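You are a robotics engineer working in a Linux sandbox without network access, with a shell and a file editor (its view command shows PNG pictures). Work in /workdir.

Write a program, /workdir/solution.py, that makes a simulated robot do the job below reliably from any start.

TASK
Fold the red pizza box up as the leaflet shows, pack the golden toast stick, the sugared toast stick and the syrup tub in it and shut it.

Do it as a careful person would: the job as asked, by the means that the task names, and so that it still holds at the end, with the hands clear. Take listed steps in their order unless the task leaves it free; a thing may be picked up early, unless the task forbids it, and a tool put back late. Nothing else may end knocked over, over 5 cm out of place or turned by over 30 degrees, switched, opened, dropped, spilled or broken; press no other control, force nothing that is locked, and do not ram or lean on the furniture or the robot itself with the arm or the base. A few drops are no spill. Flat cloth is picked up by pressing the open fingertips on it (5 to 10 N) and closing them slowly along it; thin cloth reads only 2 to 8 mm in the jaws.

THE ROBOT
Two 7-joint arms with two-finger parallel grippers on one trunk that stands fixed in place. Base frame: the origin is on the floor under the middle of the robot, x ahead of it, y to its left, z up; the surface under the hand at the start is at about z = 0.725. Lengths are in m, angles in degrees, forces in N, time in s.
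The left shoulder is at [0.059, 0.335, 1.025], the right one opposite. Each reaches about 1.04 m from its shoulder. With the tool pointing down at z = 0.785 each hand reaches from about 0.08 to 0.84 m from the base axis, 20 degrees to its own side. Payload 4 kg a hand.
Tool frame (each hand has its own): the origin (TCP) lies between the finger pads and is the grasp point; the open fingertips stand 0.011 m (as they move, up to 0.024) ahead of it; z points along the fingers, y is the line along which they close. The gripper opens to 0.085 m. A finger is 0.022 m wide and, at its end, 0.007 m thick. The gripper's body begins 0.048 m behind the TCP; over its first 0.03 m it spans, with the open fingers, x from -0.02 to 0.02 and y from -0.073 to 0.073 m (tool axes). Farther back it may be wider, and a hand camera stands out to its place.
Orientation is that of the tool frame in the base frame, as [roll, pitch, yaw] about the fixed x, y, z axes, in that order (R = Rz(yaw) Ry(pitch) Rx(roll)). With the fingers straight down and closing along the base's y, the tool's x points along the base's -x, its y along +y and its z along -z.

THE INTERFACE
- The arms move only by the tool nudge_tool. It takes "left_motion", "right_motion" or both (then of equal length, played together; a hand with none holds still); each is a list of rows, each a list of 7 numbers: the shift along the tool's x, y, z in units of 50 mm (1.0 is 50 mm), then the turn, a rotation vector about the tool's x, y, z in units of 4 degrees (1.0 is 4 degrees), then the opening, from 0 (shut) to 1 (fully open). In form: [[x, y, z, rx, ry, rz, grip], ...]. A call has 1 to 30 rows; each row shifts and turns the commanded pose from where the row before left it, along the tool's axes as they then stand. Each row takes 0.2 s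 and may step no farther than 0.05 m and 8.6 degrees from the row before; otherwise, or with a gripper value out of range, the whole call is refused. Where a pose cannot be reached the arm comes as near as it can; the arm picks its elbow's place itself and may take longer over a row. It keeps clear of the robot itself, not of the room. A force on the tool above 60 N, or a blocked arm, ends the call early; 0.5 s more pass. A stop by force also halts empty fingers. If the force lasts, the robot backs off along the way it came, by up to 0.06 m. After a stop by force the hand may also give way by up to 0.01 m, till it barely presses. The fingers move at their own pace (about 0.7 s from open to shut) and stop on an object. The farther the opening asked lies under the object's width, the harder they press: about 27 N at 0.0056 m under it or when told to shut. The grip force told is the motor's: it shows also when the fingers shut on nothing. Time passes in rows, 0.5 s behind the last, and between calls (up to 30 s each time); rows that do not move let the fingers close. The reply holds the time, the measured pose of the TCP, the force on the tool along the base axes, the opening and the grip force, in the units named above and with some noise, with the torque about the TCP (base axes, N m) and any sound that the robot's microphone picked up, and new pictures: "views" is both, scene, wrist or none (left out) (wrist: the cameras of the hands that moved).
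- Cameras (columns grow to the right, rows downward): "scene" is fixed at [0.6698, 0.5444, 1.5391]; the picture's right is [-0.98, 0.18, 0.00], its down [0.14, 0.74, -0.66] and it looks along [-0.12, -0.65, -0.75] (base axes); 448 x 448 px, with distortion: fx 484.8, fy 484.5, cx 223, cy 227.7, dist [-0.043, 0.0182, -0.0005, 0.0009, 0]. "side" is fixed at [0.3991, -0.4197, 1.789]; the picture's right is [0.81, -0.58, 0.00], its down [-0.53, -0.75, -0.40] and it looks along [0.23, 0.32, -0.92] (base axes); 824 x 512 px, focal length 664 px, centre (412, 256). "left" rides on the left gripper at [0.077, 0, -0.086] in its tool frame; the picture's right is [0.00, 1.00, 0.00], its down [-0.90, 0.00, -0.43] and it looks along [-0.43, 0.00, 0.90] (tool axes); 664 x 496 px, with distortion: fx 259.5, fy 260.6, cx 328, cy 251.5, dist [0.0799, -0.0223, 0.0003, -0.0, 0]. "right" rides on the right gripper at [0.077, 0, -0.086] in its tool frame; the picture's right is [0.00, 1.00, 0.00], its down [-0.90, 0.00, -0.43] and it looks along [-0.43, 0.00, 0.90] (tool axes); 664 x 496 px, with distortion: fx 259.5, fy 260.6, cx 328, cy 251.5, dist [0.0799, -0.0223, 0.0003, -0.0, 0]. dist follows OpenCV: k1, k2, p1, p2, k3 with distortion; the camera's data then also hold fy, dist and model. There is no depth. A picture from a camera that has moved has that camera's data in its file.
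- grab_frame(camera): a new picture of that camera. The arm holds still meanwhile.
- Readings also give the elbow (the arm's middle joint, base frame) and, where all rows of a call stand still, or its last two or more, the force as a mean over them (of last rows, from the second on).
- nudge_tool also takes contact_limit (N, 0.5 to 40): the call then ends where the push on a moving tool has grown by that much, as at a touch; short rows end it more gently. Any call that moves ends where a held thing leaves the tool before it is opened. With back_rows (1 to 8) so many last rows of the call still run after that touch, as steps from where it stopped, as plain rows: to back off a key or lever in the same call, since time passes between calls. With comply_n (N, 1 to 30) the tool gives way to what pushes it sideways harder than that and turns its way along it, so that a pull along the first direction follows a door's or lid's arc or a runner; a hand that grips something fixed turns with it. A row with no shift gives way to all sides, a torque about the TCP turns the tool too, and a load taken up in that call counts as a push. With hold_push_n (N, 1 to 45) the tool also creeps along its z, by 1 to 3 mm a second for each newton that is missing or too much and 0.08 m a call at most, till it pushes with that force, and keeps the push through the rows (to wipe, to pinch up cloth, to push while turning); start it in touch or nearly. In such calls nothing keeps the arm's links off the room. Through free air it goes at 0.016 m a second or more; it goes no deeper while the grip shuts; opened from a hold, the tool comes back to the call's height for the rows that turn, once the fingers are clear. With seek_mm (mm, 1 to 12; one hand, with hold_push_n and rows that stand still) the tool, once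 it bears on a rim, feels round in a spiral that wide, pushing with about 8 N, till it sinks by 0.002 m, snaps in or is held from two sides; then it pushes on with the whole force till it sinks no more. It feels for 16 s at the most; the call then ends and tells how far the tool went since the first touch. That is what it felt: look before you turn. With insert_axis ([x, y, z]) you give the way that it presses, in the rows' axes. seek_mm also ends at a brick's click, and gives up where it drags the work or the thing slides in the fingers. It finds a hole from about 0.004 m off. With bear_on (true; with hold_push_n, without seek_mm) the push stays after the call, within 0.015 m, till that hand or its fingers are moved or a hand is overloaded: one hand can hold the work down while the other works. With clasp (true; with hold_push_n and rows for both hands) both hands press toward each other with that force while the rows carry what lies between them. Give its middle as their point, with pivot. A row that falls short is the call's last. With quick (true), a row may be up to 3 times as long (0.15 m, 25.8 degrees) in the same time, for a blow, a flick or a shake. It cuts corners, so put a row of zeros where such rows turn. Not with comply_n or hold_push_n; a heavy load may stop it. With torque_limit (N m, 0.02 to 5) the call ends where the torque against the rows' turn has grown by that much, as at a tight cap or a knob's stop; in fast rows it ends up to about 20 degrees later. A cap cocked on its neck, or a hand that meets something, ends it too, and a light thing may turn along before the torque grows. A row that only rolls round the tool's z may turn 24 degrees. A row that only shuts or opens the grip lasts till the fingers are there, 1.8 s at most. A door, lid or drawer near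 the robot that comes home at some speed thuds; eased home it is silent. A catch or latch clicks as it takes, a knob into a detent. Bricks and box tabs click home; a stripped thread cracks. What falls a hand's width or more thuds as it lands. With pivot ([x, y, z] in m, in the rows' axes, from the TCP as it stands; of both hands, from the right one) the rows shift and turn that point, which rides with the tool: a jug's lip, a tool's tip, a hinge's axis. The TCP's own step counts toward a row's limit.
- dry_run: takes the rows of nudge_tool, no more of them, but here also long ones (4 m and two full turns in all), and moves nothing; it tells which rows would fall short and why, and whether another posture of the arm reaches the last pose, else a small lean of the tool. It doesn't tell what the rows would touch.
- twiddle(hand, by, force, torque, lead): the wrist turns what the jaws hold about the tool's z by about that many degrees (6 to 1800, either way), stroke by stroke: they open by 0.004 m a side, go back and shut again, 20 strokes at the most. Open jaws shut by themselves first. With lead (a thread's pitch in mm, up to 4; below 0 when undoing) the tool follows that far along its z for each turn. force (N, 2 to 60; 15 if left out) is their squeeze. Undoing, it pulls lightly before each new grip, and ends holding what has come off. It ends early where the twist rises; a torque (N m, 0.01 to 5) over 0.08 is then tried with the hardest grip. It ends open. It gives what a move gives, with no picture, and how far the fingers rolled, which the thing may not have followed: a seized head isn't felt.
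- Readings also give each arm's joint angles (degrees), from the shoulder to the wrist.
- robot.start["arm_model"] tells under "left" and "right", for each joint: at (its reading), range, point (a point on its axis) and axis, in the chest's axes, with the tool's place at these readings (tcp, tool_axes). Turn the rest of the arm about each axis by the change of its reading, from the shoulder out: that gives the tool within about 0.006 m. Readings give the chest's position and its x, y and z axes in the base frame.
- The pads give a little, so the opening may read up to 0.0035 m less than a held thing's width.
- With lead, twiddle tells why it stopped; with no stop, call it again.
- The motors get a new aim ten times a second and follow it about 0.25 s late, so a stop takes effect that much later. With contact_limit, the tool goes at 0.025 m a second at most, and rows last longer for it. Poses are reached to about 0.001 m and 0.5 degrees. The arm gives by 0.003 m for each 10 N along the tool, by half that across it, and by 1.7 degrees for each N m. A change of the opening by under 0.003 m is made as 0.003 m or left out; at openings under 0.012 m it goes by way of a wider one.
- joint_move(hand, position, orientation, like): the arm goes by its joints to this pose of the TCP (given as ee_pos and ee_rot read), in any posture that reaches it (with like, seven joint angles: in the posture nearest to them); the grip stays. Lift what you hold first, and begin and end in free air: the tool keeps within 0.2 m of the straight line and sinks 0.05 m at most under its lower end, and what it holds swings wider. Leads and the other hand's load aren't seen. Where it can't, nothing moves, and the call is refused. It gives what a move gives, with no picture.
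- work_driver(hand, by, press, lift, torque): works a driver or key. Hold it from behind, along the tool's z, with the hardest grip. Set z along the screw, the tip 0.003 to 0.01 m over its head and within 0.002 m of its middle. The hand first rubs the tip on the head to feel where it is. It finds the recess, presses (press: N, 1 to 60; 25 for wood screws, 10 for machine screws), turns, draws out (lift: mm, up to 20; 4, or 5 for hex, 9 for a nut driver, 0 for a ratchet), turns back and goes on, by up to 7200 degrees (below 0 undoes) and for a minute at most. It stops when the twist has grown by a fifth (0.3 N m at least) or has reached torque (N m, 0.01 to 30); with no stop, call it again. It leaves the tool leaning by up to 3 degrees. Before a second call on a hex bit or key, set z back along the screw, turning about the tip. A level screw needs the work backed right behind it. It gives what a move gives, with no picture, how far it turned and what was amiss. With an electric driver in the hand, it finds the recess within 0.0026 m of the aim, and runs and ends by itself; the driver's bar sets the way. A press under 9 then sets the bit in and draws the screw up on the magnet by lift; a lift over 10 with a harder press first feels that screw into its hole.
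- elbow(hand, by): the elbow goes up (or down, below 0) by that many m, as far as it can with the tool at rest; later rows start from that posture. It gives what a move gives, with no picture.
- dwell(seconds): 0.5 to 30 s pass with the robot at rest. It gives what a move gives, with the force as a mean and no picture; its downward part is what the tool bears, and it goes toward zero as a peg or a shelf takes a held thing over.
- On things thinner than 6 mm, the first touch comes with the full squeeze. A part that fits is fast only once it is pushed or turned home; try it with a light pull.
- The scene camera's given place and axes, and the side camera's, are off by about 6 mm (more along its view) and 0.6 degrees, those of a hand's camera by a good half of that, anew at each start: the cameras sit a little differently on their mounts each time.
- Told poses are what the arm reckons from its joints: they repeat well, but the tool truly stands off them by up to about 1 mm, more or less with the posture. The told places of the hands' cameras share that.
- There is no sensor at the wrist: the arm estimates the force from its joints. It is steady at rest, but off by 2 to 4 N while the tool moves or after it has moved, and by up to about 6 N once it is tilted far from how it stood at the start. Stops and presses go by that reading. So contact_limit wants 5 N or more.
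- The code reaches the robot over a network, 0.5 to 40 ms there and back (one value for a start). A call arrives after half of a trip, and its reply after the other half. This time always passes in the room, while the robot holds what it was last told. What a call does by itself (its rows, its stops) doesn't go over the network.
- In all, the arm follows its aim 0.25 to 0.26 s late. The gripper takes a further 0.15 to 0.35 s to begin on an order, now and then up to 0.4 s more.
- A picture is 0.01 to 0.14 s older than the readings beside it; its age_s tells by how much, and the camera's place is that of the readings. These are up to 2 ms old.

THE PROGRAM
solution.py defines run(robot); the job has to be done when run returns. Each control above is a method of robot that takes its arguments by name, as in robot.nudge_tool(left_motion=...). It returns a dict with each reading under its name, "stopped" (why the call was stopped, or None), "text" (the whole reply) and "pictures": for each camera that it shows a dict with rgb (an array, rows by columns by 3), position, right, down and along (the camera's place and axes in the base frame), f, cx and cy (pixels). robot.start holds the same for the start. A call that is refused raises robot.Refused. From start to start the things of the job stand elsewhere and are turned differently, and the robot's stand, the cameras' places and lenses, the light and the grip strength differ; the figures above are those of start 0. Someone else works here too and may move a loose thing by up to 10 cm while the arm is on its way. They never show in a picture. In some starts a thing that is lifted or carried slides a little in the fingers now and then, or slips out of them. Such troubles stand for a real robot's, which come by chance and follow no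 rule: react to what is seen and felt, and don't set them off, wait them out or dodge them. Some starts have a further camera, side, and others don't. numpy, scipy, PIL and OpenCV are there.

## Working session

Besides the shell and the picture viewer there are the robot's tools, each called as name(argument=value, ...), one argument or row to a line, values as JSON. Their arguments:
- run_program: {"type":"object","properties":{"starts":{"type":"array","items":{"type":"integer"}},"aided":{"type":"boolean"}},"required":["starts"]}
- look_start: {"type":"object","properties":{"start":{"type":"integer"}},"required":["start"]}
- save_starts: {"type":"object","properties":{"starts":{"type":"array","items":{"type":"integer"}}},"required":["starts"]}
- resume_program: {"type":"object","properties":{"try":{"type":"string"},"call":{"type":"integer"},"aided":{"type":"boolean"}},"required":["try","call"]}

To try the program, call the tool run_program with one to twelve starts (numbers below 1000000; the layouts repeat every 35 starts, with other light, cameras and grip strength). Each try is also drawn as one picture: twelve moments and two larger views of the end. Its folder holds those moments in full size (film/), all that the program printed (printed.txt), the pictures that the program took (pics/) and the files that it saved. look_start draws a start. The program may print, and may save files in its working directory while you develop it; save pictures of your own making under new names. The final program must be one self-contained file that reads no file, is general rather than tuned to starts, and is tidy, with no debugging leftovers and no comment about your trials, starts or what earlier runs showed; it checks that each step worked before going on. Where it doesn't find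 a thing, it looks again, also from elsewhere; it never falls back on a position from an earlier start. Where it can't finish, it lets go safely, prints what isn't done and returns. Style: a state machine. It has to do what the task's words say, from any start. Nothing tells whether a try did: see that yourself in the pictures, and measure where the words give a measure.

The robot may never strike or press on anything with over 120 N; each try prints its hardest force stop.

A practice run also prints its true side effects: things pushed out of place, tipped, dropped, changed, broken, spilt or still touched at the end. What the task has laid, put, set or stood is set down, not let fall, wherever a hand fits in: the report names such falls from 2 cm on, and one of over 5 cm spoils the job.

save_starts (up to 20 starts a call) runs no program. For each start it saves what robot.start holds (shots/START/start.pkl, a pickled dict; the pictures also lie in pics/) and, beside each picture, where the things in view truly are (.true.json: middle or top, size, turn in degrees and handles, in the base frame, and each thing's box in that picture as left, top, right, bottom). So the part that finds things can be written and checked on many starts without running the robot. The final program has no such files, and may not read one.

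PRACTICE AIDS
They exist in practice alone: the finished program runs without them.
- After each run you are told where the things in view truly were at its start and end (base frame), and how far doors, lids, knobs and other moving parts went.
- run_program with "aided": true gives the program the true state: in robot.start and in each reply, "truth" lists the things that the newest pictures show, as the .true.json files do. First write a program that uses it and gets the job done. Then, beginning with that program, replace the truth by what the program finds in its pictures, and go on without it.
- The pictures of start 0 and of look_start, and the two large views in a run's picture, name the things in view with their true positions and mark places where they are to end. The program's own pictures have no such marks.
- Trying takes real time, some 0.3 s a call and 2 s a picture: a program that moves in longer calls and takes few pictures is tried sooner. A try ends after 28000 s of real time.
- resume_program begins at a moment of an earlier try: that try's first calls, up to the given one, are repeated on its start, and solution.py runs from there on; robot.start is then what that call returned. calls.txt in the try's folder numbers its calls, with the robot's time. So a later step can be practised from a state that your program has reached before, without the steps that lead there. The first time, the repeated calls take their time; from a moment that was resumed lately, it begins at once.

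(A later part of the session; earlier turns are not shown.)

View /workdir/tmp/a.jpg

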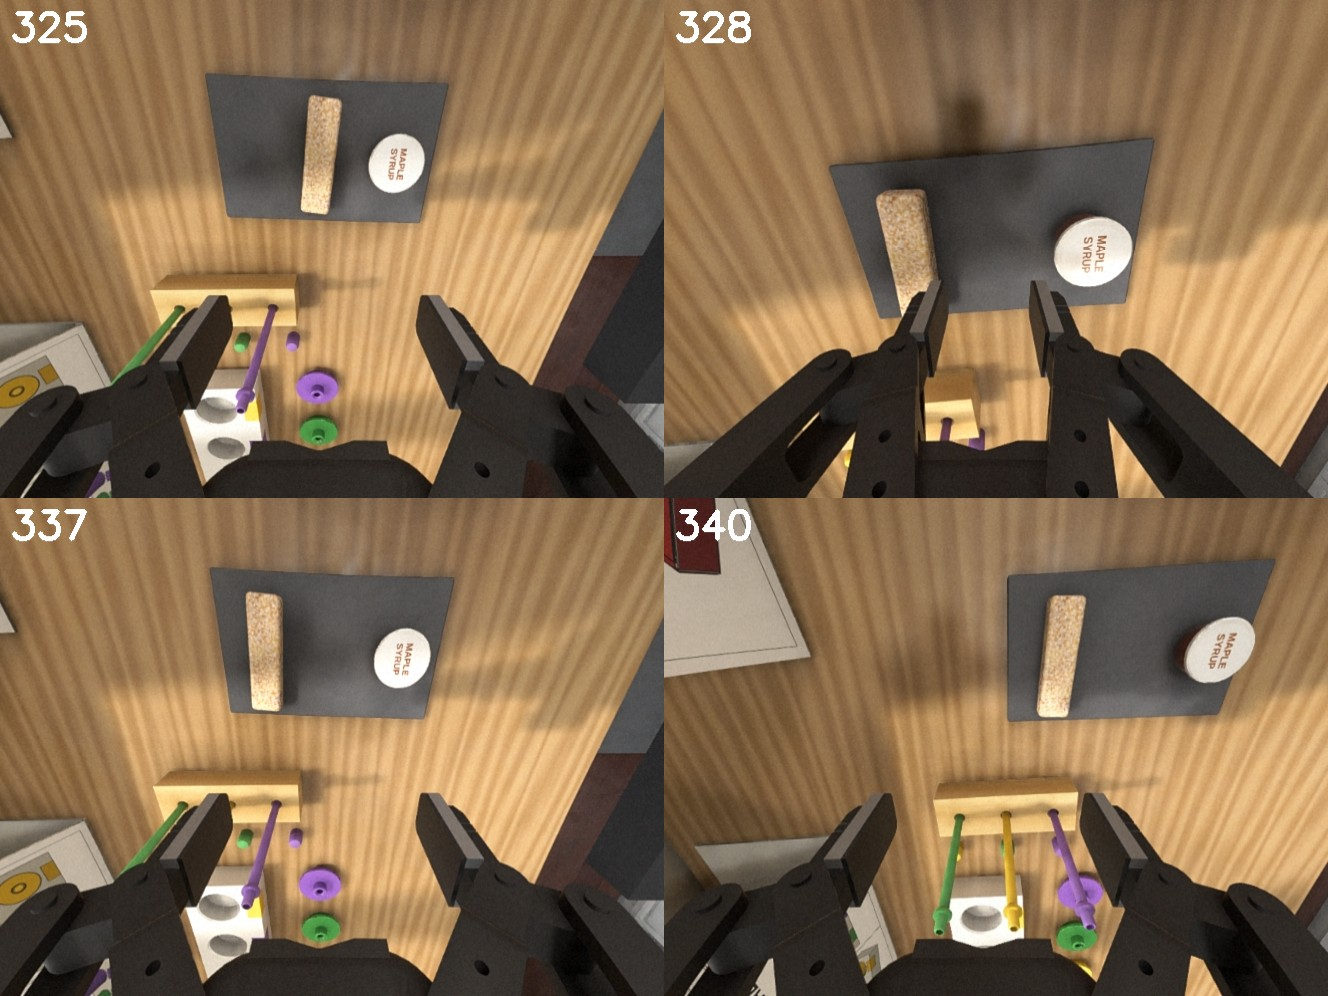

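```bash
cd /workdir; wc -l src/*.py; cat src/e_job.py
```

```text
  112 src/a_geom.py
  307 src/b_card.py
   89 src/c_food.py
  143 src/d_arms.py
  574 src/e_job.py
 1225 total
# ---------------------------------------------------------------- the job

BLANK_MIDDLE = 68
WORK_X, TURNING_X, WORK_YAW = 505, 465, 180
SLIP = 1.2  # fingers that drag flat card travel about this much farther than it does
PRY_HOLD = 30  # newtons with which the card is pinned while a panel is pried up
SIDE_PANELS = ('left side', 'right side')
FRONT_PANELS = ('front wall', 'inner wall')
LID_PANELS = ('back wall', 'lid', 'flap')


def at_edge(hinge, r, z, lean=0):
    """Shut fingers with their inner side `r` out from a crease; `hinge` lies on the crease with x pointing out."""
    return hinge.pose((r, 0, z), 0, lean, 0, at=(-11, 0))


class Job:
    """A state machine. Each state looks at how things stand, mends or does one thing, and returns the next state."""

    def __init__(self, robot):
        self.arms, self.card, self.food = Arms(robot), Card(600, -150, 0), order_of_food()
        self.slate = self.turning_place = self.work_place = self.held = None
        self.attempts = Counter()
        self.state = self.survey

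    def run(self):
        while self.state:
            try:
                self.state = self.state()
            except Snag as snag:
                print(f'{self.state.__name__}: {snag}')
                self.attempt('getting past snags', 12)
                self.let_go()

    def attempt(self, what, limit=4):
        self.attempts[what] += 1
        if self.attempts[what] > limit:
            raise Trouble(f'{what} failed {limit} times')
        return self.attempts[what]

    def let_go(self):
        """Set down what is held, open the hands and draw them clear."""
        for step in (self.put_back, self.arms.release, self.arms.withdraw, self.arms.home):
            try:
                step()
            except Snag as snag:
                print(f'letting go: {snag}')

    def undone(self):
        left = [f'packing the {food.name}' for food in self.food if not food.packed] + ['shutting the box']
        return ['folding the box'] * (self.state not in (self.pack, self.shut)) + left

    # ------------------------------------------------------------ looking

    def sight(self, hand, folds=()):
        """Fit the box to a new picture from this hand; if it isn't where it was, seek it round about."""
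        card, view = self.card, self.arms.view(hand)
        before = dict(card.state)
        if card.measure(view, folds):
            return view
        card.state.update(before)
        card.search([view], card.frame.origin, 160, range(0, 360, 4))
        if card.measure(view, folds):
            return view
        card.state.update(before)
        return None

    def look(self, hand, folds=()):
        view = self.sight(hand, folds)
        if not view:
            raise Snag('the box is not to be made out')
        return view

    def inspect(self, y, folds=(), height=170):
        """Look down on the box with the right hand, from other places too if need be."""
        spot = self.card.frame.out((0, y, height - TABLE))
        for *shift, camera in ((-45, 0, 0, 0), (0, -60, 60, -90), (-30, 40, 130, 0), (30, 0, 130, 180)):
            self.arms.station(right=ROOM.pose(spot + shift, camera, width=OPEN))
            if view := self.sight('right', folds):
                return view
        raise Trouble('the box is not to be found')

    def get_set(self, hand, **poses):
        """Hover at poses that are functions of the box's frame, and see with `hand` that the box is still there."""
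        before = self.card.frame
        self.arms.station(**{name: pose(before) for name, pose in poses.items()})
        self.look(hand)
        now = self.card.frame
        if np.linalg.norm(now.origin - before.origin) > 12 or abs(wrap(now.yaw - before.yaw)) > 5:
            raise Snag('the box has been moved')
        self.card.put(before)
        return before

    # ------------------------------------------------------------ placing the box

    def clear_of_slate(self, radius, limit):
        """The farthest y up to `limit` at which a disc on the line of work stays clear of the slate."""
        def distance(y):
            return np.linalg.norm(np.maximum(np.abs(self.slate.into((WORK_X, y, 0))[:2]) - SLATE_HALVES, 0))

        y = -400
        while y < limit and distance(y + 5) > radius:
            y += 5
        return y

    def slide(self):
        """Press the right hand's fingertips on the flat blank and drag it to where it has room to turn."""
        self.attempt('sliding the blank', 8)
        arms = self.arms

        def on_card(frame, z):
            return frame.pose((0, BLANK_MIDDLE - 40, z), -frame.yaw, width=OPEN)

        here = self.get_set('right', right=lambda frame: on_card(frame, 130))
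        arms.press('right', on_card(here, CARD), 16)
        way = self.turning_place - here.out((0, BLANK_MIDDLE, 0))
        way *= min(1, 180 / np.linalg.norm(way))
        arms.move('right', [arms.aim['right'].but(SLIP * way)], step=8)
        self.card.put(Frame(*(here.origin + way)[:2], here.yaw))

    def haul(self, s):
        """Pinch the standing side `s` with the right hand, turn the box clear of the slate and take it to work."""
        self.attempt('placing the box', 8)
        arms, goal, yaw = self.arms, self.work_place, self.card.frame.yaw
        swing = wrap(goal.yaw - yaw)
        camera = min((90, -90), key=lambda c: abs(wrap(yaw + c + swing / 2 - MIDDLE_BEARING['right'])))

        def astride(frame, z, width):
            return frame.pose((79 * s, 15, z), camera, width=width)

        here = self.get_set('right', right=lambda frame: astride(frame, 130, 50))
        frames = [Frame(*self.turning_place[:2], yaw + part).sub(0, -BLANK_MIDDLE, 0)
                  for part in np.linspace(0, swing, 12) if abs(swing) > 25]
        arms.move('right', [astride(here, 25, 50)] + [astride(here, 25, 0)] * 4, step=30)
        arms.move('right', [astride(frame, 26, 0) for frame in frames + [goal]], step=25, spin=5)
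        arms.move('right', [astride(goal, 25, 40)] * 4 + [astride(goal, 100, 40)])
        self.card.put(goal)

    def ready(self, y, folds=(), height=170):
        """Inspect the box, and first bring it to the place for the next step if it lies elsewhere."""
        while True:
            view, here, goal = self.inspect(y, folds, height), self.card.frame, self.work_place
            standing = [s for s, name in SIDES.items() if self.card.state[f'{name} side'] > 70]
            if not standing and np.linalg.norm(self.turning_place - here.out((0, BLANK_MIDDLE, 0))) > 50:
                self.slide()
            elif standing and (np.linalg.norm(here.origin - goal.origin) > 25 or abs(wrap(here.yaw - goal.yaw)) > 7):
                self.haul(standing[0])
            else:
                return view

    # ------------------------------------------------------------ folding

    def pin(self, hand, spot, force, pusher):
        """Pin the card with `hand` at (x, y, camera, lean, toward), the other hand hovering at `pusher`."""
        x, y, camera, lean, toward = spot

        def above(frame, z=100):
            return frame.pose((x, y, z), camera, lean, toward)

        frame = self.get_set(OTHER[hand], **{hand: above, OTHER[hand]: pusher})
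        self.arms.press(hand, above(frame, CARD + 9 * sind(lean)), force)

    def pry(self, hand, hinge, width):
        """Push on a flat panel's edge and lift it by friction, while the pinning hand leans against the push."""
        arms, other, outward = self.arms, OTHER[hand], hinge.R[:, 0]
        lookout, rest = arms.aim[hand], arms.aim[other]
        arms.move(hand, [at_edge(hinge, width + 7, z) for z in (70, 30, 8, 4, 1, -1.5)])
        brace = rest.but(outward * np.clip(0.75 * (9 + arms.force(other) @ outward), 0, 12))
        r, z = width - 9, -1
        for _ in range(4):
            z += 0.3 * np.clip(arms.force(hand)[2] - 6, 0, 8)
            brace = arms.bearing_down(other, brace, PRY_HOLD - 2)
            arms.go(**{hand: [at_edge(hinge, r, z)], other: [brace]}, step=5)
            push = arms.force(hand) @ outward
            if push > 14 and arms.force(hand)[2] < 10 and arms.force(other)[2] > 20:
                break
            r = max(width - 24, r - 0.8 * max(0, 16 - push))
        shift = hinge.into(arms.measured(hand).tip((-11, 0)))[0] + 2 - width
        hinge, r = hinge.sub(shift, 0, 0), r - shift
        arms.move(hand, [at_edge(hinge, r * cosd(a), r * sind(a)) for a in np.linspace(0, 58, 10)])
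        arms.go(**{hand: [at_edge(hinge, width + 9, r * sind(58) - 4)], other: [rest]}, step=10)
        arms.move(hand, [at_edge(hinge, width + 9, 70), lookout])

    def overfold(self, hinge, width, angle):
        """Get the right hand's fingers behind a lifted panel, fold it over to this angle and hold it there a while."""
        def arc(a):
            if a <= 90:
                return at_edge(hinge, (width - 5) * cosd(a) + 1.5 * sind(a), width * sind(a) - 13)
            r = width - 13
            return at_edge(hinge, r * cosd(a) + 1.5 * sind(a), 1.5 + r * sind(a) - 1.5 * cosd(a),
                           np.interp(a, (100, 150), (0, 8)))

        arms = self.arms
        arms.move('right', [at_edge(hinge, width + r, z) for r, z in ((6, 70), (6, 25), (5, 3), (-3, 3))], step=20)
        arms.move('right', [arc(a) for a in np.linspace(20, angle, 14)] + [arc(angle)] * 25)
        arms.move('right', [arc(a) for a in np.linspace(angle, 85, 5)]
                  + [at_edge(hinge, 12, width - 12), at_edge(hinge, 14, 80)])

    def crease(self, panel, crease, width, angle, spot, expected):
        """Crease one flat panel with the right hand, the left one pinning the card beside it."""
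        self.attempt(f'folding the {panel}')
        self.pin('left', spot, PRY_HOLD, lambda frame: at_edge(frame.sub(*crease), 20, 110))
        if self.card.state[panel] < 16:
            self.look('right')
            self.pry('right', self.card.frame.sub(*crease), width)
        self.look('right', [panel])
        if self.card.state[panel] > 5:
            self.overfold(self.card.frame.sub(*crease), width, angle)
            self.card.state[panel] = expected

    def tuck_ear(self, hand, s, t):
        """Swing the ear on side `s` at end `t` round its upright crease, far past square."""
        frame = self.card.frame
        lean = 12 * (hand == 'left' and s < 0)

        def at(x, y, z):
            return frame.pose((x * s, y * t, z), 180, lean, -70)

        def behind(e, z=14, r=42):
            face = heading(e)
            clearance = 1.5 + 11 * abs(face[0]) + 6.5 * abs(face[1])
            return at(*((79, 78.5, 0) + r * heading(e + 90) + clearance * face)[:2], z)

        self.arms.move(hand, [at(118, 80, 85), at(118, 80, 14), behind(-45, r=35), behind(-30, r=35)]
                       + [behind(e) for e in range(-15, 156, 10)] + [behind(155)] * 17)
        self.arms.move(hand, [behind(e) for e in range(155, 59, -15)] + [behind(60), behind(60, 85)])
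        if t < 0:
            self.arms.move(hand, [at(120, 60, 85), at(120, 60, 35)])
            self.arms.move(hand, [at(x, 60, 35) for x in (105, 95, 88, 82, 100)] + [at(105, 60, 85)], step=20)

    # ------------------------------------------------------------ the states

    def survey(self):
        """Find the flat blank and the slate."""
        arms, card = self.arms, self.card
        tries = self.attempt('finding the blank and the slate', 5)
        if tries > 1:
            x = (480, 380, 560, 480)[tries - 2]
            arms.station(ROOM.pose((x, 200, 300), 180, width=OPEN), ROOM.pose((x, -200, 300), 180, width=OPEN))
        views = [arms.view(camera) for camera in ('right', 'left', 'scene')]
        self.slate = find_slate(views)
        arms.home()
        if card.search(views, (600, -150), 250, range(0, 360, 4)) < 1 or not self.slate:
            return self.survey
        card.fit(views[:2])
        y = self.clear_of_slate(310, -210)
        self.turning_place, self.work_place = ROOM.out((TURNING_X, y, 0)), Frame(WORK_X, y + BLANK_MIDDLE, WORK_YAW)
        return self.calibrate

    def calibrate(self):
        """Learn from four views of the flat blank how the hand cameras sit on their mounts."""
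        arms, card, views = self.arms, self.card, []
        spot = card.frame.out((0, 35, 170 - TABLE))
        for hand, x, y, camera in (('right', -45, 0, 0), ('right', 45, 0, 180), ('left', -45, 30, 0), ('left', 20, 50, 200)):
            arms.station(**{hand: ROOM.pose(spot + (x, y, 0), camera, width=OPEN)})
            views.append(arms.view(hand))
        card.fit(views, mounts=[arms.mounts[hand] for hand in HANDS], reaches=(26, 20, 14, 9, 6, 4, 3, 2, 2))
        if all(found > 4 * missed for found, missed in map(card.agreement, views)):
            return self.fold_sides
        for mount in arms.mounts.values():
            mount[:] = 0
        return self.survey

    def fold_sides(self):
        """The side that faces the right arm comes first, since the box is turned by it."""
        self.ready(0, SIDE_PANELS)
        yaw = self.card.frame.yaw
        for s in sorted(SIDES, key=lambda s: abs(wrap(yaw + 90 - 90 * s + 50))):
            panel, outward = f'{SIDES[s]} side', wrap(yaw + 90 - 90 * s, -50)
            if self.card.state[panel] < 76:
                away = np.clip(90, outward + 90, outward + 270) - yaw
                self.crease(panel, (76.5 * s, 5, 90 - 90 * s), 51, 152, (-38 * s, -10, away, 30, away), 82)
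                return self.fold_sides
        return self.fold_ears

    def fold_ears(self):
        ears = {(s, t): f'{SIDES[s]} {ENDS[t]} ear' for t in (1, -1) for s in (1, -1)}
        self.ready(0, [*ears.values(), *SIDE_PANELS])
        for t, hand, spot in ((1, 'right', (0, -30, -90, 30, -90)), (-1, 'left', (0, 35, 90, 20, 90))):
            sides = [s for s in (1, -1) if self.card.state[ears[s, t]] < 70]
            if sides:
                self.attempt(f'folding the {ENDS[t]} ears')
                self.pin(OTHER[hand], spot, 18, lambda frame: frame.pose((45, 122 * t, 110), 180))
                for s in sides:
                    self.tuck_ear(hand, s, t)
                    self.card.state[ears[s, t]] = 88
                return self.fold_ears
        return self.raise_front

    def raise_front(self):
        """Lift the front wall's far edge and push the wall upright; it springs back half-way."""
        arms, card = self.arms, self.card
        self.ready(-70, FRONT_PANELS)
        if card.state['front wall'] > 26:
            return self.roll_front
        self.attempt('raising the front wall')
        self.pin('right', (0, 30, 90, 20, 90), PRY_HOLD, lambda frame: at_edge(frame.sub(0, -137, -90), -20, 130))
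        if 2 * card.state['front wall'] + card.state['inner wall'] < 16:
            self.look('left')
            self.pry('left', card.frame.sub(0, -137, -90), 51)
        self.look('left', FRONT_PANELS)
        hinge = card.frame.sub(0, -81.5, -90)

        def arc(a):
            return at_edge(hinge, np.interp(a, (10, 70, 105), (99, 98, 90)) * cosd(a),
                           np.interp(a, (10, 70, 105), (104, 102, 100)) * sind(a) - 12)

        arms.move('left', [at_edge(hinge, r, z) for r, z in ((114, 110), (114, 25), (113, 3), (103, 3))], step=25)
        arms.move('left', [arc(a) for a in np.arange(7.5, 106, 7.5)])
        arms.move('left', [arc(90), arc(75), at_edge(hinge, 70, 90), at_edge(hinge, 75, 130)])
        card.state.update({'front wall': 38, 'inner wall': 22})
        return self.roll_front

    def roll_front(self):
        """Roll the inner wall down over the ears, pinch it to the front wall and press till both tabs click home."""
        arms, card = self.arms, self.card
        self.ready(-70, FRONT_PANELS)
        if card.state['front wall'] <= 26:
            return self.raise_front
        self.attempt('latching the front wall')

        def inner_finger(frame, y, z, lean=20, width=66, outward=0):
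            return frame.pose((42, y, z), 0, np.hypot(lean, outward), bearing((outward, -lean)), width, (0, -width / 2))

        def on_inner_wall(wall, roll):
            angles, lengths = np.array([wall, wall + roll / 4, wall + roll]), np.array([51.5, 7, 36])
            return (-81.5 - lengths @ cosd(angles) - 1.5 * sind(angles[2]),
                    1.5 + lengths @ sind(angles) - 1.5 * cosd(angles[2]))

        self.pin('right', (0, 30, 90, 20, 90), 22, lambda frame: inner_finger(frame, -185, 130))
        frame = card.frame
        rolled = ((45, 35), (60, 35), (75, 35), (88, 40), (90, 55), (90, 70), (90, 85))
        arms.move('left', [inner_finger(frame, -185, 72)] + [inner_finger(frame, *on_inner_wall(*a)) for a in rolled])
        for y, z, lean, outer in ((-45, 59, 20, -99), (-45, 58, 20, -91), (-45, 51, 18, -86), (-48, 41, 15, -86),
                                  (-53, 32, 11, -86), (-59, 25, 6, -86), (-66, 20, 2, -85)):
            arms.move('left', [inner_finger(frame, y, z, lean, (y - outer) / cosd(lean), max(0, 15 - lean / 1.2))] * 2)
            if arms.force('left')[2] > 26:
                raise Snag('the inner wall has caught on the ears')
        self.latch(frame)
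        if arms.clicks >= 2:
            card.state.update({'front wall': 89, 'wall top': 88, 'inner wall': 92},
                              **{name: 89 for name in PANELS if 'side' in name or 'front ear' in name})
        return self.check_tray

    def latch(self, frame):
        """The right hand bears on the wall's top while the pinching left one draws the inner wall down."""
        arms = self.arms

        def pinch(z, width=0):
            return frame.pose((42, -78, z), 0, 15, 0, width)

        def on_top(z, y=-76):
            return frame.pose((-52, y, z), 90, 22, 160)

        arms.move('left', [pinch(17)] * 6)
        if not 3 < arms.opening('left') < 32:
            raise Snag('the pinch has not closed on the front wall')
        arms.move('right', [arms.aim['right'].above(70), on_top(80, 0), on_top(80), on_top(66)], step=30)
        z = 46
        arms.move('right', [on_top(z)], step=4)
        for force in (34, 40, 45):
            if arms.clicks < 2:
                z = max(22, z - 0.5 * max(0, force - arms.force('right')[2]))
                arms.move('right', [on_top(z)], step=4)
            for poses in ([pinch(k) for k in (13, 9, 5, 1, -3)], [pinch(17, 14)] * 3, [pinch(17)] * 3):
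                if arms.clicks < 2:
                    arms.move('left', poses)
        slack = arms.measured('left')
        arms.move('left', [slack] + [slack.but(width=34)] * 3)
        arms.go(left=[arms.aim['left'].above(100)], right=[on_top(70), on_top(100, 30)])

    def check_tray(self):
        self.inspect(-20, ['front wall'] if self.arms.clicks >= 2 else FRONT_PANELS[::-1])
        if self.arms.clicks < 2 or abs(self.card.state['front wall'] - 90) > 10:
            return self.roll_front
        self.work_place = Frame(WORK_X, self.clear_of_slate(125, -60), WORK_YAW)
        return self.crease_lid

    def crease_lid(self):
        """Crease the lid's flap and wings while it lies flat, so that they can be tucked in later."""
        self.ready(200, ('flap', 'left wing', 'right wing'))
        if self.card.state['flap'] < 42:
            self.crease('flap', (0, 286, 90), 42, 100, (0, 170, 180, 30, -75), 55)
            return self.crease_lid
        for s, name in SIDES.items():
            if self.card.state[f'{name} wing'] < 88:
                spot = (-36 * s, 192, 90 + 90 * s, 33, -77.5 - 12.5 * s)
                self.crease(f'{name} wing', (71.5 * s, 205, 90 - 90 * s), 43.5, 168, spot, 95)
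                return self.crease_lid
        return self.raise_back

    def raise_back(self):
        """Take the lid by a wing and stand the back wall upright; it springs back to a slope."""
        arms, card = self.arms, self.card
        self.ready(150, LID_PANELS, 230)
        slope = card.state['back wall']
        if slope > 22:
            return self.pack
        self.attempt('raising the back wall')

        def on_wing(frame, a, width=0, up=0):
            tip = (-70, 81.5 + 142 * cosd(a) - 20 * sind(a), 1.5 + 142 * sind(a) + 20 * cosd(a) + up)
            return frame.pose(tip, 90, a / 3.2, -90, width)

        self.pin('left', (-5, 22, 0, 29, -45), 28, lambda frame: on_wing(frame, slope, 34, 90))
        frame = card.frame
        arms.move('right', [on_wing(frame, slope, 34)] + [on_wing(frame, slope)] * 4)
        arms.move('right', [on_wing(frame, a) for a in [*np.linspace(slope, 92, 16)] + [92] * 22], step=25)
        arms.move('right', [on_wing(frame, a) for a in (80, 70, 60, 50, 44)] + [on_wing(frame, 44, 34)] * 4
                  + [on_wing(frame, 44, 34, 110)])
        card.state['back wall'] = 33
        return self.raise_back

    def pack(self):
        """Lay the next thing in its berth, and see that it is there."""
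        food = next((food for food in self.food if not food.packed), None)
        if not food:
            return self.shut
        tries = self.attempt(f'packing the {food.name}', 6)
        self.spot(food)
        if not self.in_berth(food):
            self.pick(food, perched=tries > 1 and self.gauge(food))
            self.lay(food)
        self.arms.station(left=self.card.frame.pose((0, -40, 130), 90, width=OPEN))
        food.packed = food.find(self.look('left'), self.card.frame, (66, 66), CLEAR) and self.in_berth(food)
        return self.pack

    def shut(self):
        """Push the lid over from behind; the left hand steadies the tray and then steers the flap in."""
        arms, card = self.arms, self.card
        self.inspect(100 * cosd(card.state['back wall']), LID_PANELS, 240)
        wall, lid, flap = (card.state[panel] for panel in LID_PANELS)
        if wall > 78 and wall + lid > 173 and flap > 35:
            return None
        self.attempt('shutting the lid')
        frame = card.frame
        flap_root, flap_end = frame.into(card.locate(np.array(['flap'] * 2), np.array([(0, 286, 0.), (0, 328, 0.)])))
        rear = max(flap_root[1], flap_end[1], 100) + 24
        slope = bearing(flap_root[1:] - (81.5, 0))

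        def pusher(y, z, lean):
            return frame.pose((0, y, z), 180, lean, 90, OPEN, (0, -46))

        def steerer(y, z, lean=0):
            return frame.pose((0, y, z), -90, lean, -90, at=(-11, 0))

        def behind(a):
            lean = np.interp(a, (45, 90), (8, 32))
            u = max(a, 90 - lean)
            return pusher(86.5 + 207 * cosd(a) - 22 * cosd(u), 207 * sind(a) - 22 * sind(u), lean)

        def on_lid(e, r, lean=32):
            return pusher(81.5 - r * cosd(e) + np.interp(e, (30, 90), (2, 8)) * sind(e),
                          53 + r * sind(e) + 2 * cosd(e), lean)

        arms.station(steerer(-95, 110, 35), pusher(rear, 240, 8))
        arms.go(left=[steerer(-95, 42, 35), steerer(-84, 42, 35)], right=[pusher(rear, flap_root[2] - 30, 8)], step=30)
        arms.move('right', [behind(a) for a in np.linspace(min(slope - 4, 85), 92, 9)], step=25)
        arms.move('right', [on_lid(e, r) for e, r in ((85, 100), (75, 72), (62, 66), (50, 67), (42, 68), (34, 69),
                                                      (27, 70), (20, 71))], step=10)
        arms.move('left', [steerer(-115, 45, 35), steerer(-112, 66)], step=25)
        arms.move('left', [steerer(y, z) for y, z in ((-98, 66), (-90, 62), (-82, 59), (-74, 58), (-68, 58))], step=5)
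        arms.move('right', [on_lid(e, 76, 16 + 0.8 * e) for e in (15, 10, 6)], step=3)
        arms.move('left', [steerer(-110, 62)])
        arms.move('right', [on_lid(-1.5, 76, 18)] * 22, step=3)
        arms.move('right', [arms.aim['right'].but(frame.R @ shift) for shift in ((0, 10, 30), (0, 30, 130))], step=15)
        card.state.update({'back wall': 88, 'lid': 92, 'flap': 88})
        return self.shut

    # ------------------------------------------------------------ handling the food

    def in_berth(self, food):
        """Whether the thing lies in the tray where it belongs, clear of the walls."""
        ends = [(side * (food.length - food.width) / 2, 0, 0) for side in (-1, 1)]
        x, y, _ = self.card.frame.into(food.frame.out(ends)).T
        return np.abs(x - food.berth - food.push).max() < 11 and np.abs(y).max() + food.width / 2 < 68

    def grasp(self, food, z, width):
        """The left hand astride the thing, its camera toward the box and its lower fingertip `z` over the floor."""
        yaw = 270 if food.round else wrap(2 * food.frame.yaw, 540) / 2
        pose = Frame(*food.frame.origin[:2], yaw).pose((0, 0, food.floor + z), 0, width=width)
        pose = self.arms.within_reach('left', pose)
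        return pose.but((0, 0, (width / 2 + 7) * abs(pose.R[2, 1]) + 11 * abs(pose.R[2, 0])))

    def spot(self, food):
        """Find the thing with the left hand's camera: where it was last, on the slate, or round about."""
        centre = food.frame or self.slate
        areas = ((centre, (30, 30)), (self.slate, SLATE_HALVES), (centre, (150, 150)), (self.slate, (220, 180)))
        lookouts = ((0, 50, 170, 270), (45, 0, 200, 180), (-45, 0, 260, 360), (0, -60, 260, 270))
        for contrast, (x, y, z, camera) in product((CLEAR, FAINT), lookouts):
            self.arms.station(left=ROOM.pose(centre.origin + (x, y, z - TABLE), camera, width=OPEN))
            view = self.arms.view('left')
            if any(food.find(view, *area, contrast) for area in areas[food.frame is None:]):
                return
        raise Trouble(f'the {food.name} is not to be found')

    def gauge(self, food):
        """A thing that fell may lean on a wall. Sight its middle from two sides, and tell whether it lies high."""
        over, eyes, rays, yaws = self.grasp(food, 150, OPEN), [], [], []
        for side in (-60, 60):
            self.arms.move('left', [over.but(over.R @ (-45, side, 0))])
            view = self.arms.view('left')
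            if not food.find(view, food.frame, (30, 30), FAINT):
                return False
            eyes.append(view.camera()[0])
            rays.append(food.frame.out((0, 0, food.floor + food.seen_at)) - eyes[-1])
            yaws.append(food.frame.yaw)
        depths = np.linalg.lstsq(np.c_[rays[0], -rays[1]], eyes[1] - eyes[0], None)[0]
        x, y, z = np.mean(eyes + depths[:, None] * rays, 0) - (0, 0, TABLE + food.seen_at)
        food.frame = Frame(x, y, yaws[0] + wrap(2 * (yaws[1] - yaws[0])) / 4)
        if z > food.floor + 10:
            food.floor = z
        return food.floor == z

    def pick(self, food, perched):
        """Look once more from close by, then close on the thing by steps, so that it is held but not dented."""
        arms, wide = self.arms, food.width + 14
        arms.move('left', [self.grasp(food, 160, wide), self.grasp(food, 65, wide)])
        if not perched and not food.find(arms.view('left'), food.frame, (14, 14), FAINT):
            raise Snag(f'the {food.name} is not where it was')
        arms.move('left', [self.grasp(food, z, wide) for z in (35, 12, 3, 3)], step=20)
        for width in range(food.grip, food.grip - 9, -1):
            arms.move('left', [self.grasp(food, 3, width + 4)] * 3 + [self.grasp(food, 3, width)] * 5)
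            if arms.squeeze('left') > 2:
                self.held = food
                return
        raise Snag(f'the fingers closed on nothing at the {food.name}')

    def carry(self, poses, **options):
        """Move what the left hand holds; if it slips, note where to look for it."""
        try:
            self.arms.move('left', poses, carrying=True, **options)
        finally:
            if self.arms.squeeze('left') < 0.6:
                food, self.held = self.held, None
                food.frame, food.floor = Frame(*self.arms.measured('left').p[:2], 0), CARD
        if not self.held:
            raise Snag('the food slipped')

    def lay(self, food):
        """Carry the thing low to the tray, lift it over the wall and set it down in its berth."""
        arms, width, high = self.arms, self.arms.aim['left'].width, max(72, food.floor + 64)

        def over(y, z, opening=width, x=food.berth):
            return self.card.frame.pose((x, y, z), 180 if food.round else 90, width=opening)

        self.carry([self.grasp(food, z, width) for z in (10, 40)], step=20)
        far = self.card.frame.into(food.frame.origin)[1] < -160
        rise = [over(-150, 48), over(-140, high)] if far else [arms.aim['left'].above(high)]
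        self.carry(rise + [over(0, high)], step=30, spin=6)
        self.look('left')
        self.carry([over(0, z) for z in (high, 30, 12, 6.5, 6.5)], step=15)
        x, free = food.berth + food.push, food.width + 6
        if food.push:
            self.carry([over(0, 6.5, x=x)], step=5)
        arms.move('left', [over(0, 6.5, free, x)] * 4 + [over(0, 35, free, x), over(0, 100, free, x)], step=25)
        food.frame, food.floor, self.held = self.card.frame.sub(x, 0, 90), CARD, None

    def put_back(self):
        """Return what the left hand holds to where it was taken from."""
        arms, food, self.held = self.arms, self.held, None
        if food:
            poses = [self.grasp(food, z, arms.aim['left'].width) for z in (66, 15, 3, 3)]
            arms.move('left', [arms.aim['left'].above(72)] + poses, step=20)


def run(robot):
    job = Job(robot)
    try:
        job.run()
        print('The box is folded, packed and shut.')
    except (Trouble, robot.Refused) as trouble:
        job.let_go()
        print(f'Stopped: {trouble}. Not done: {", ".join(job.undone())}.')
```

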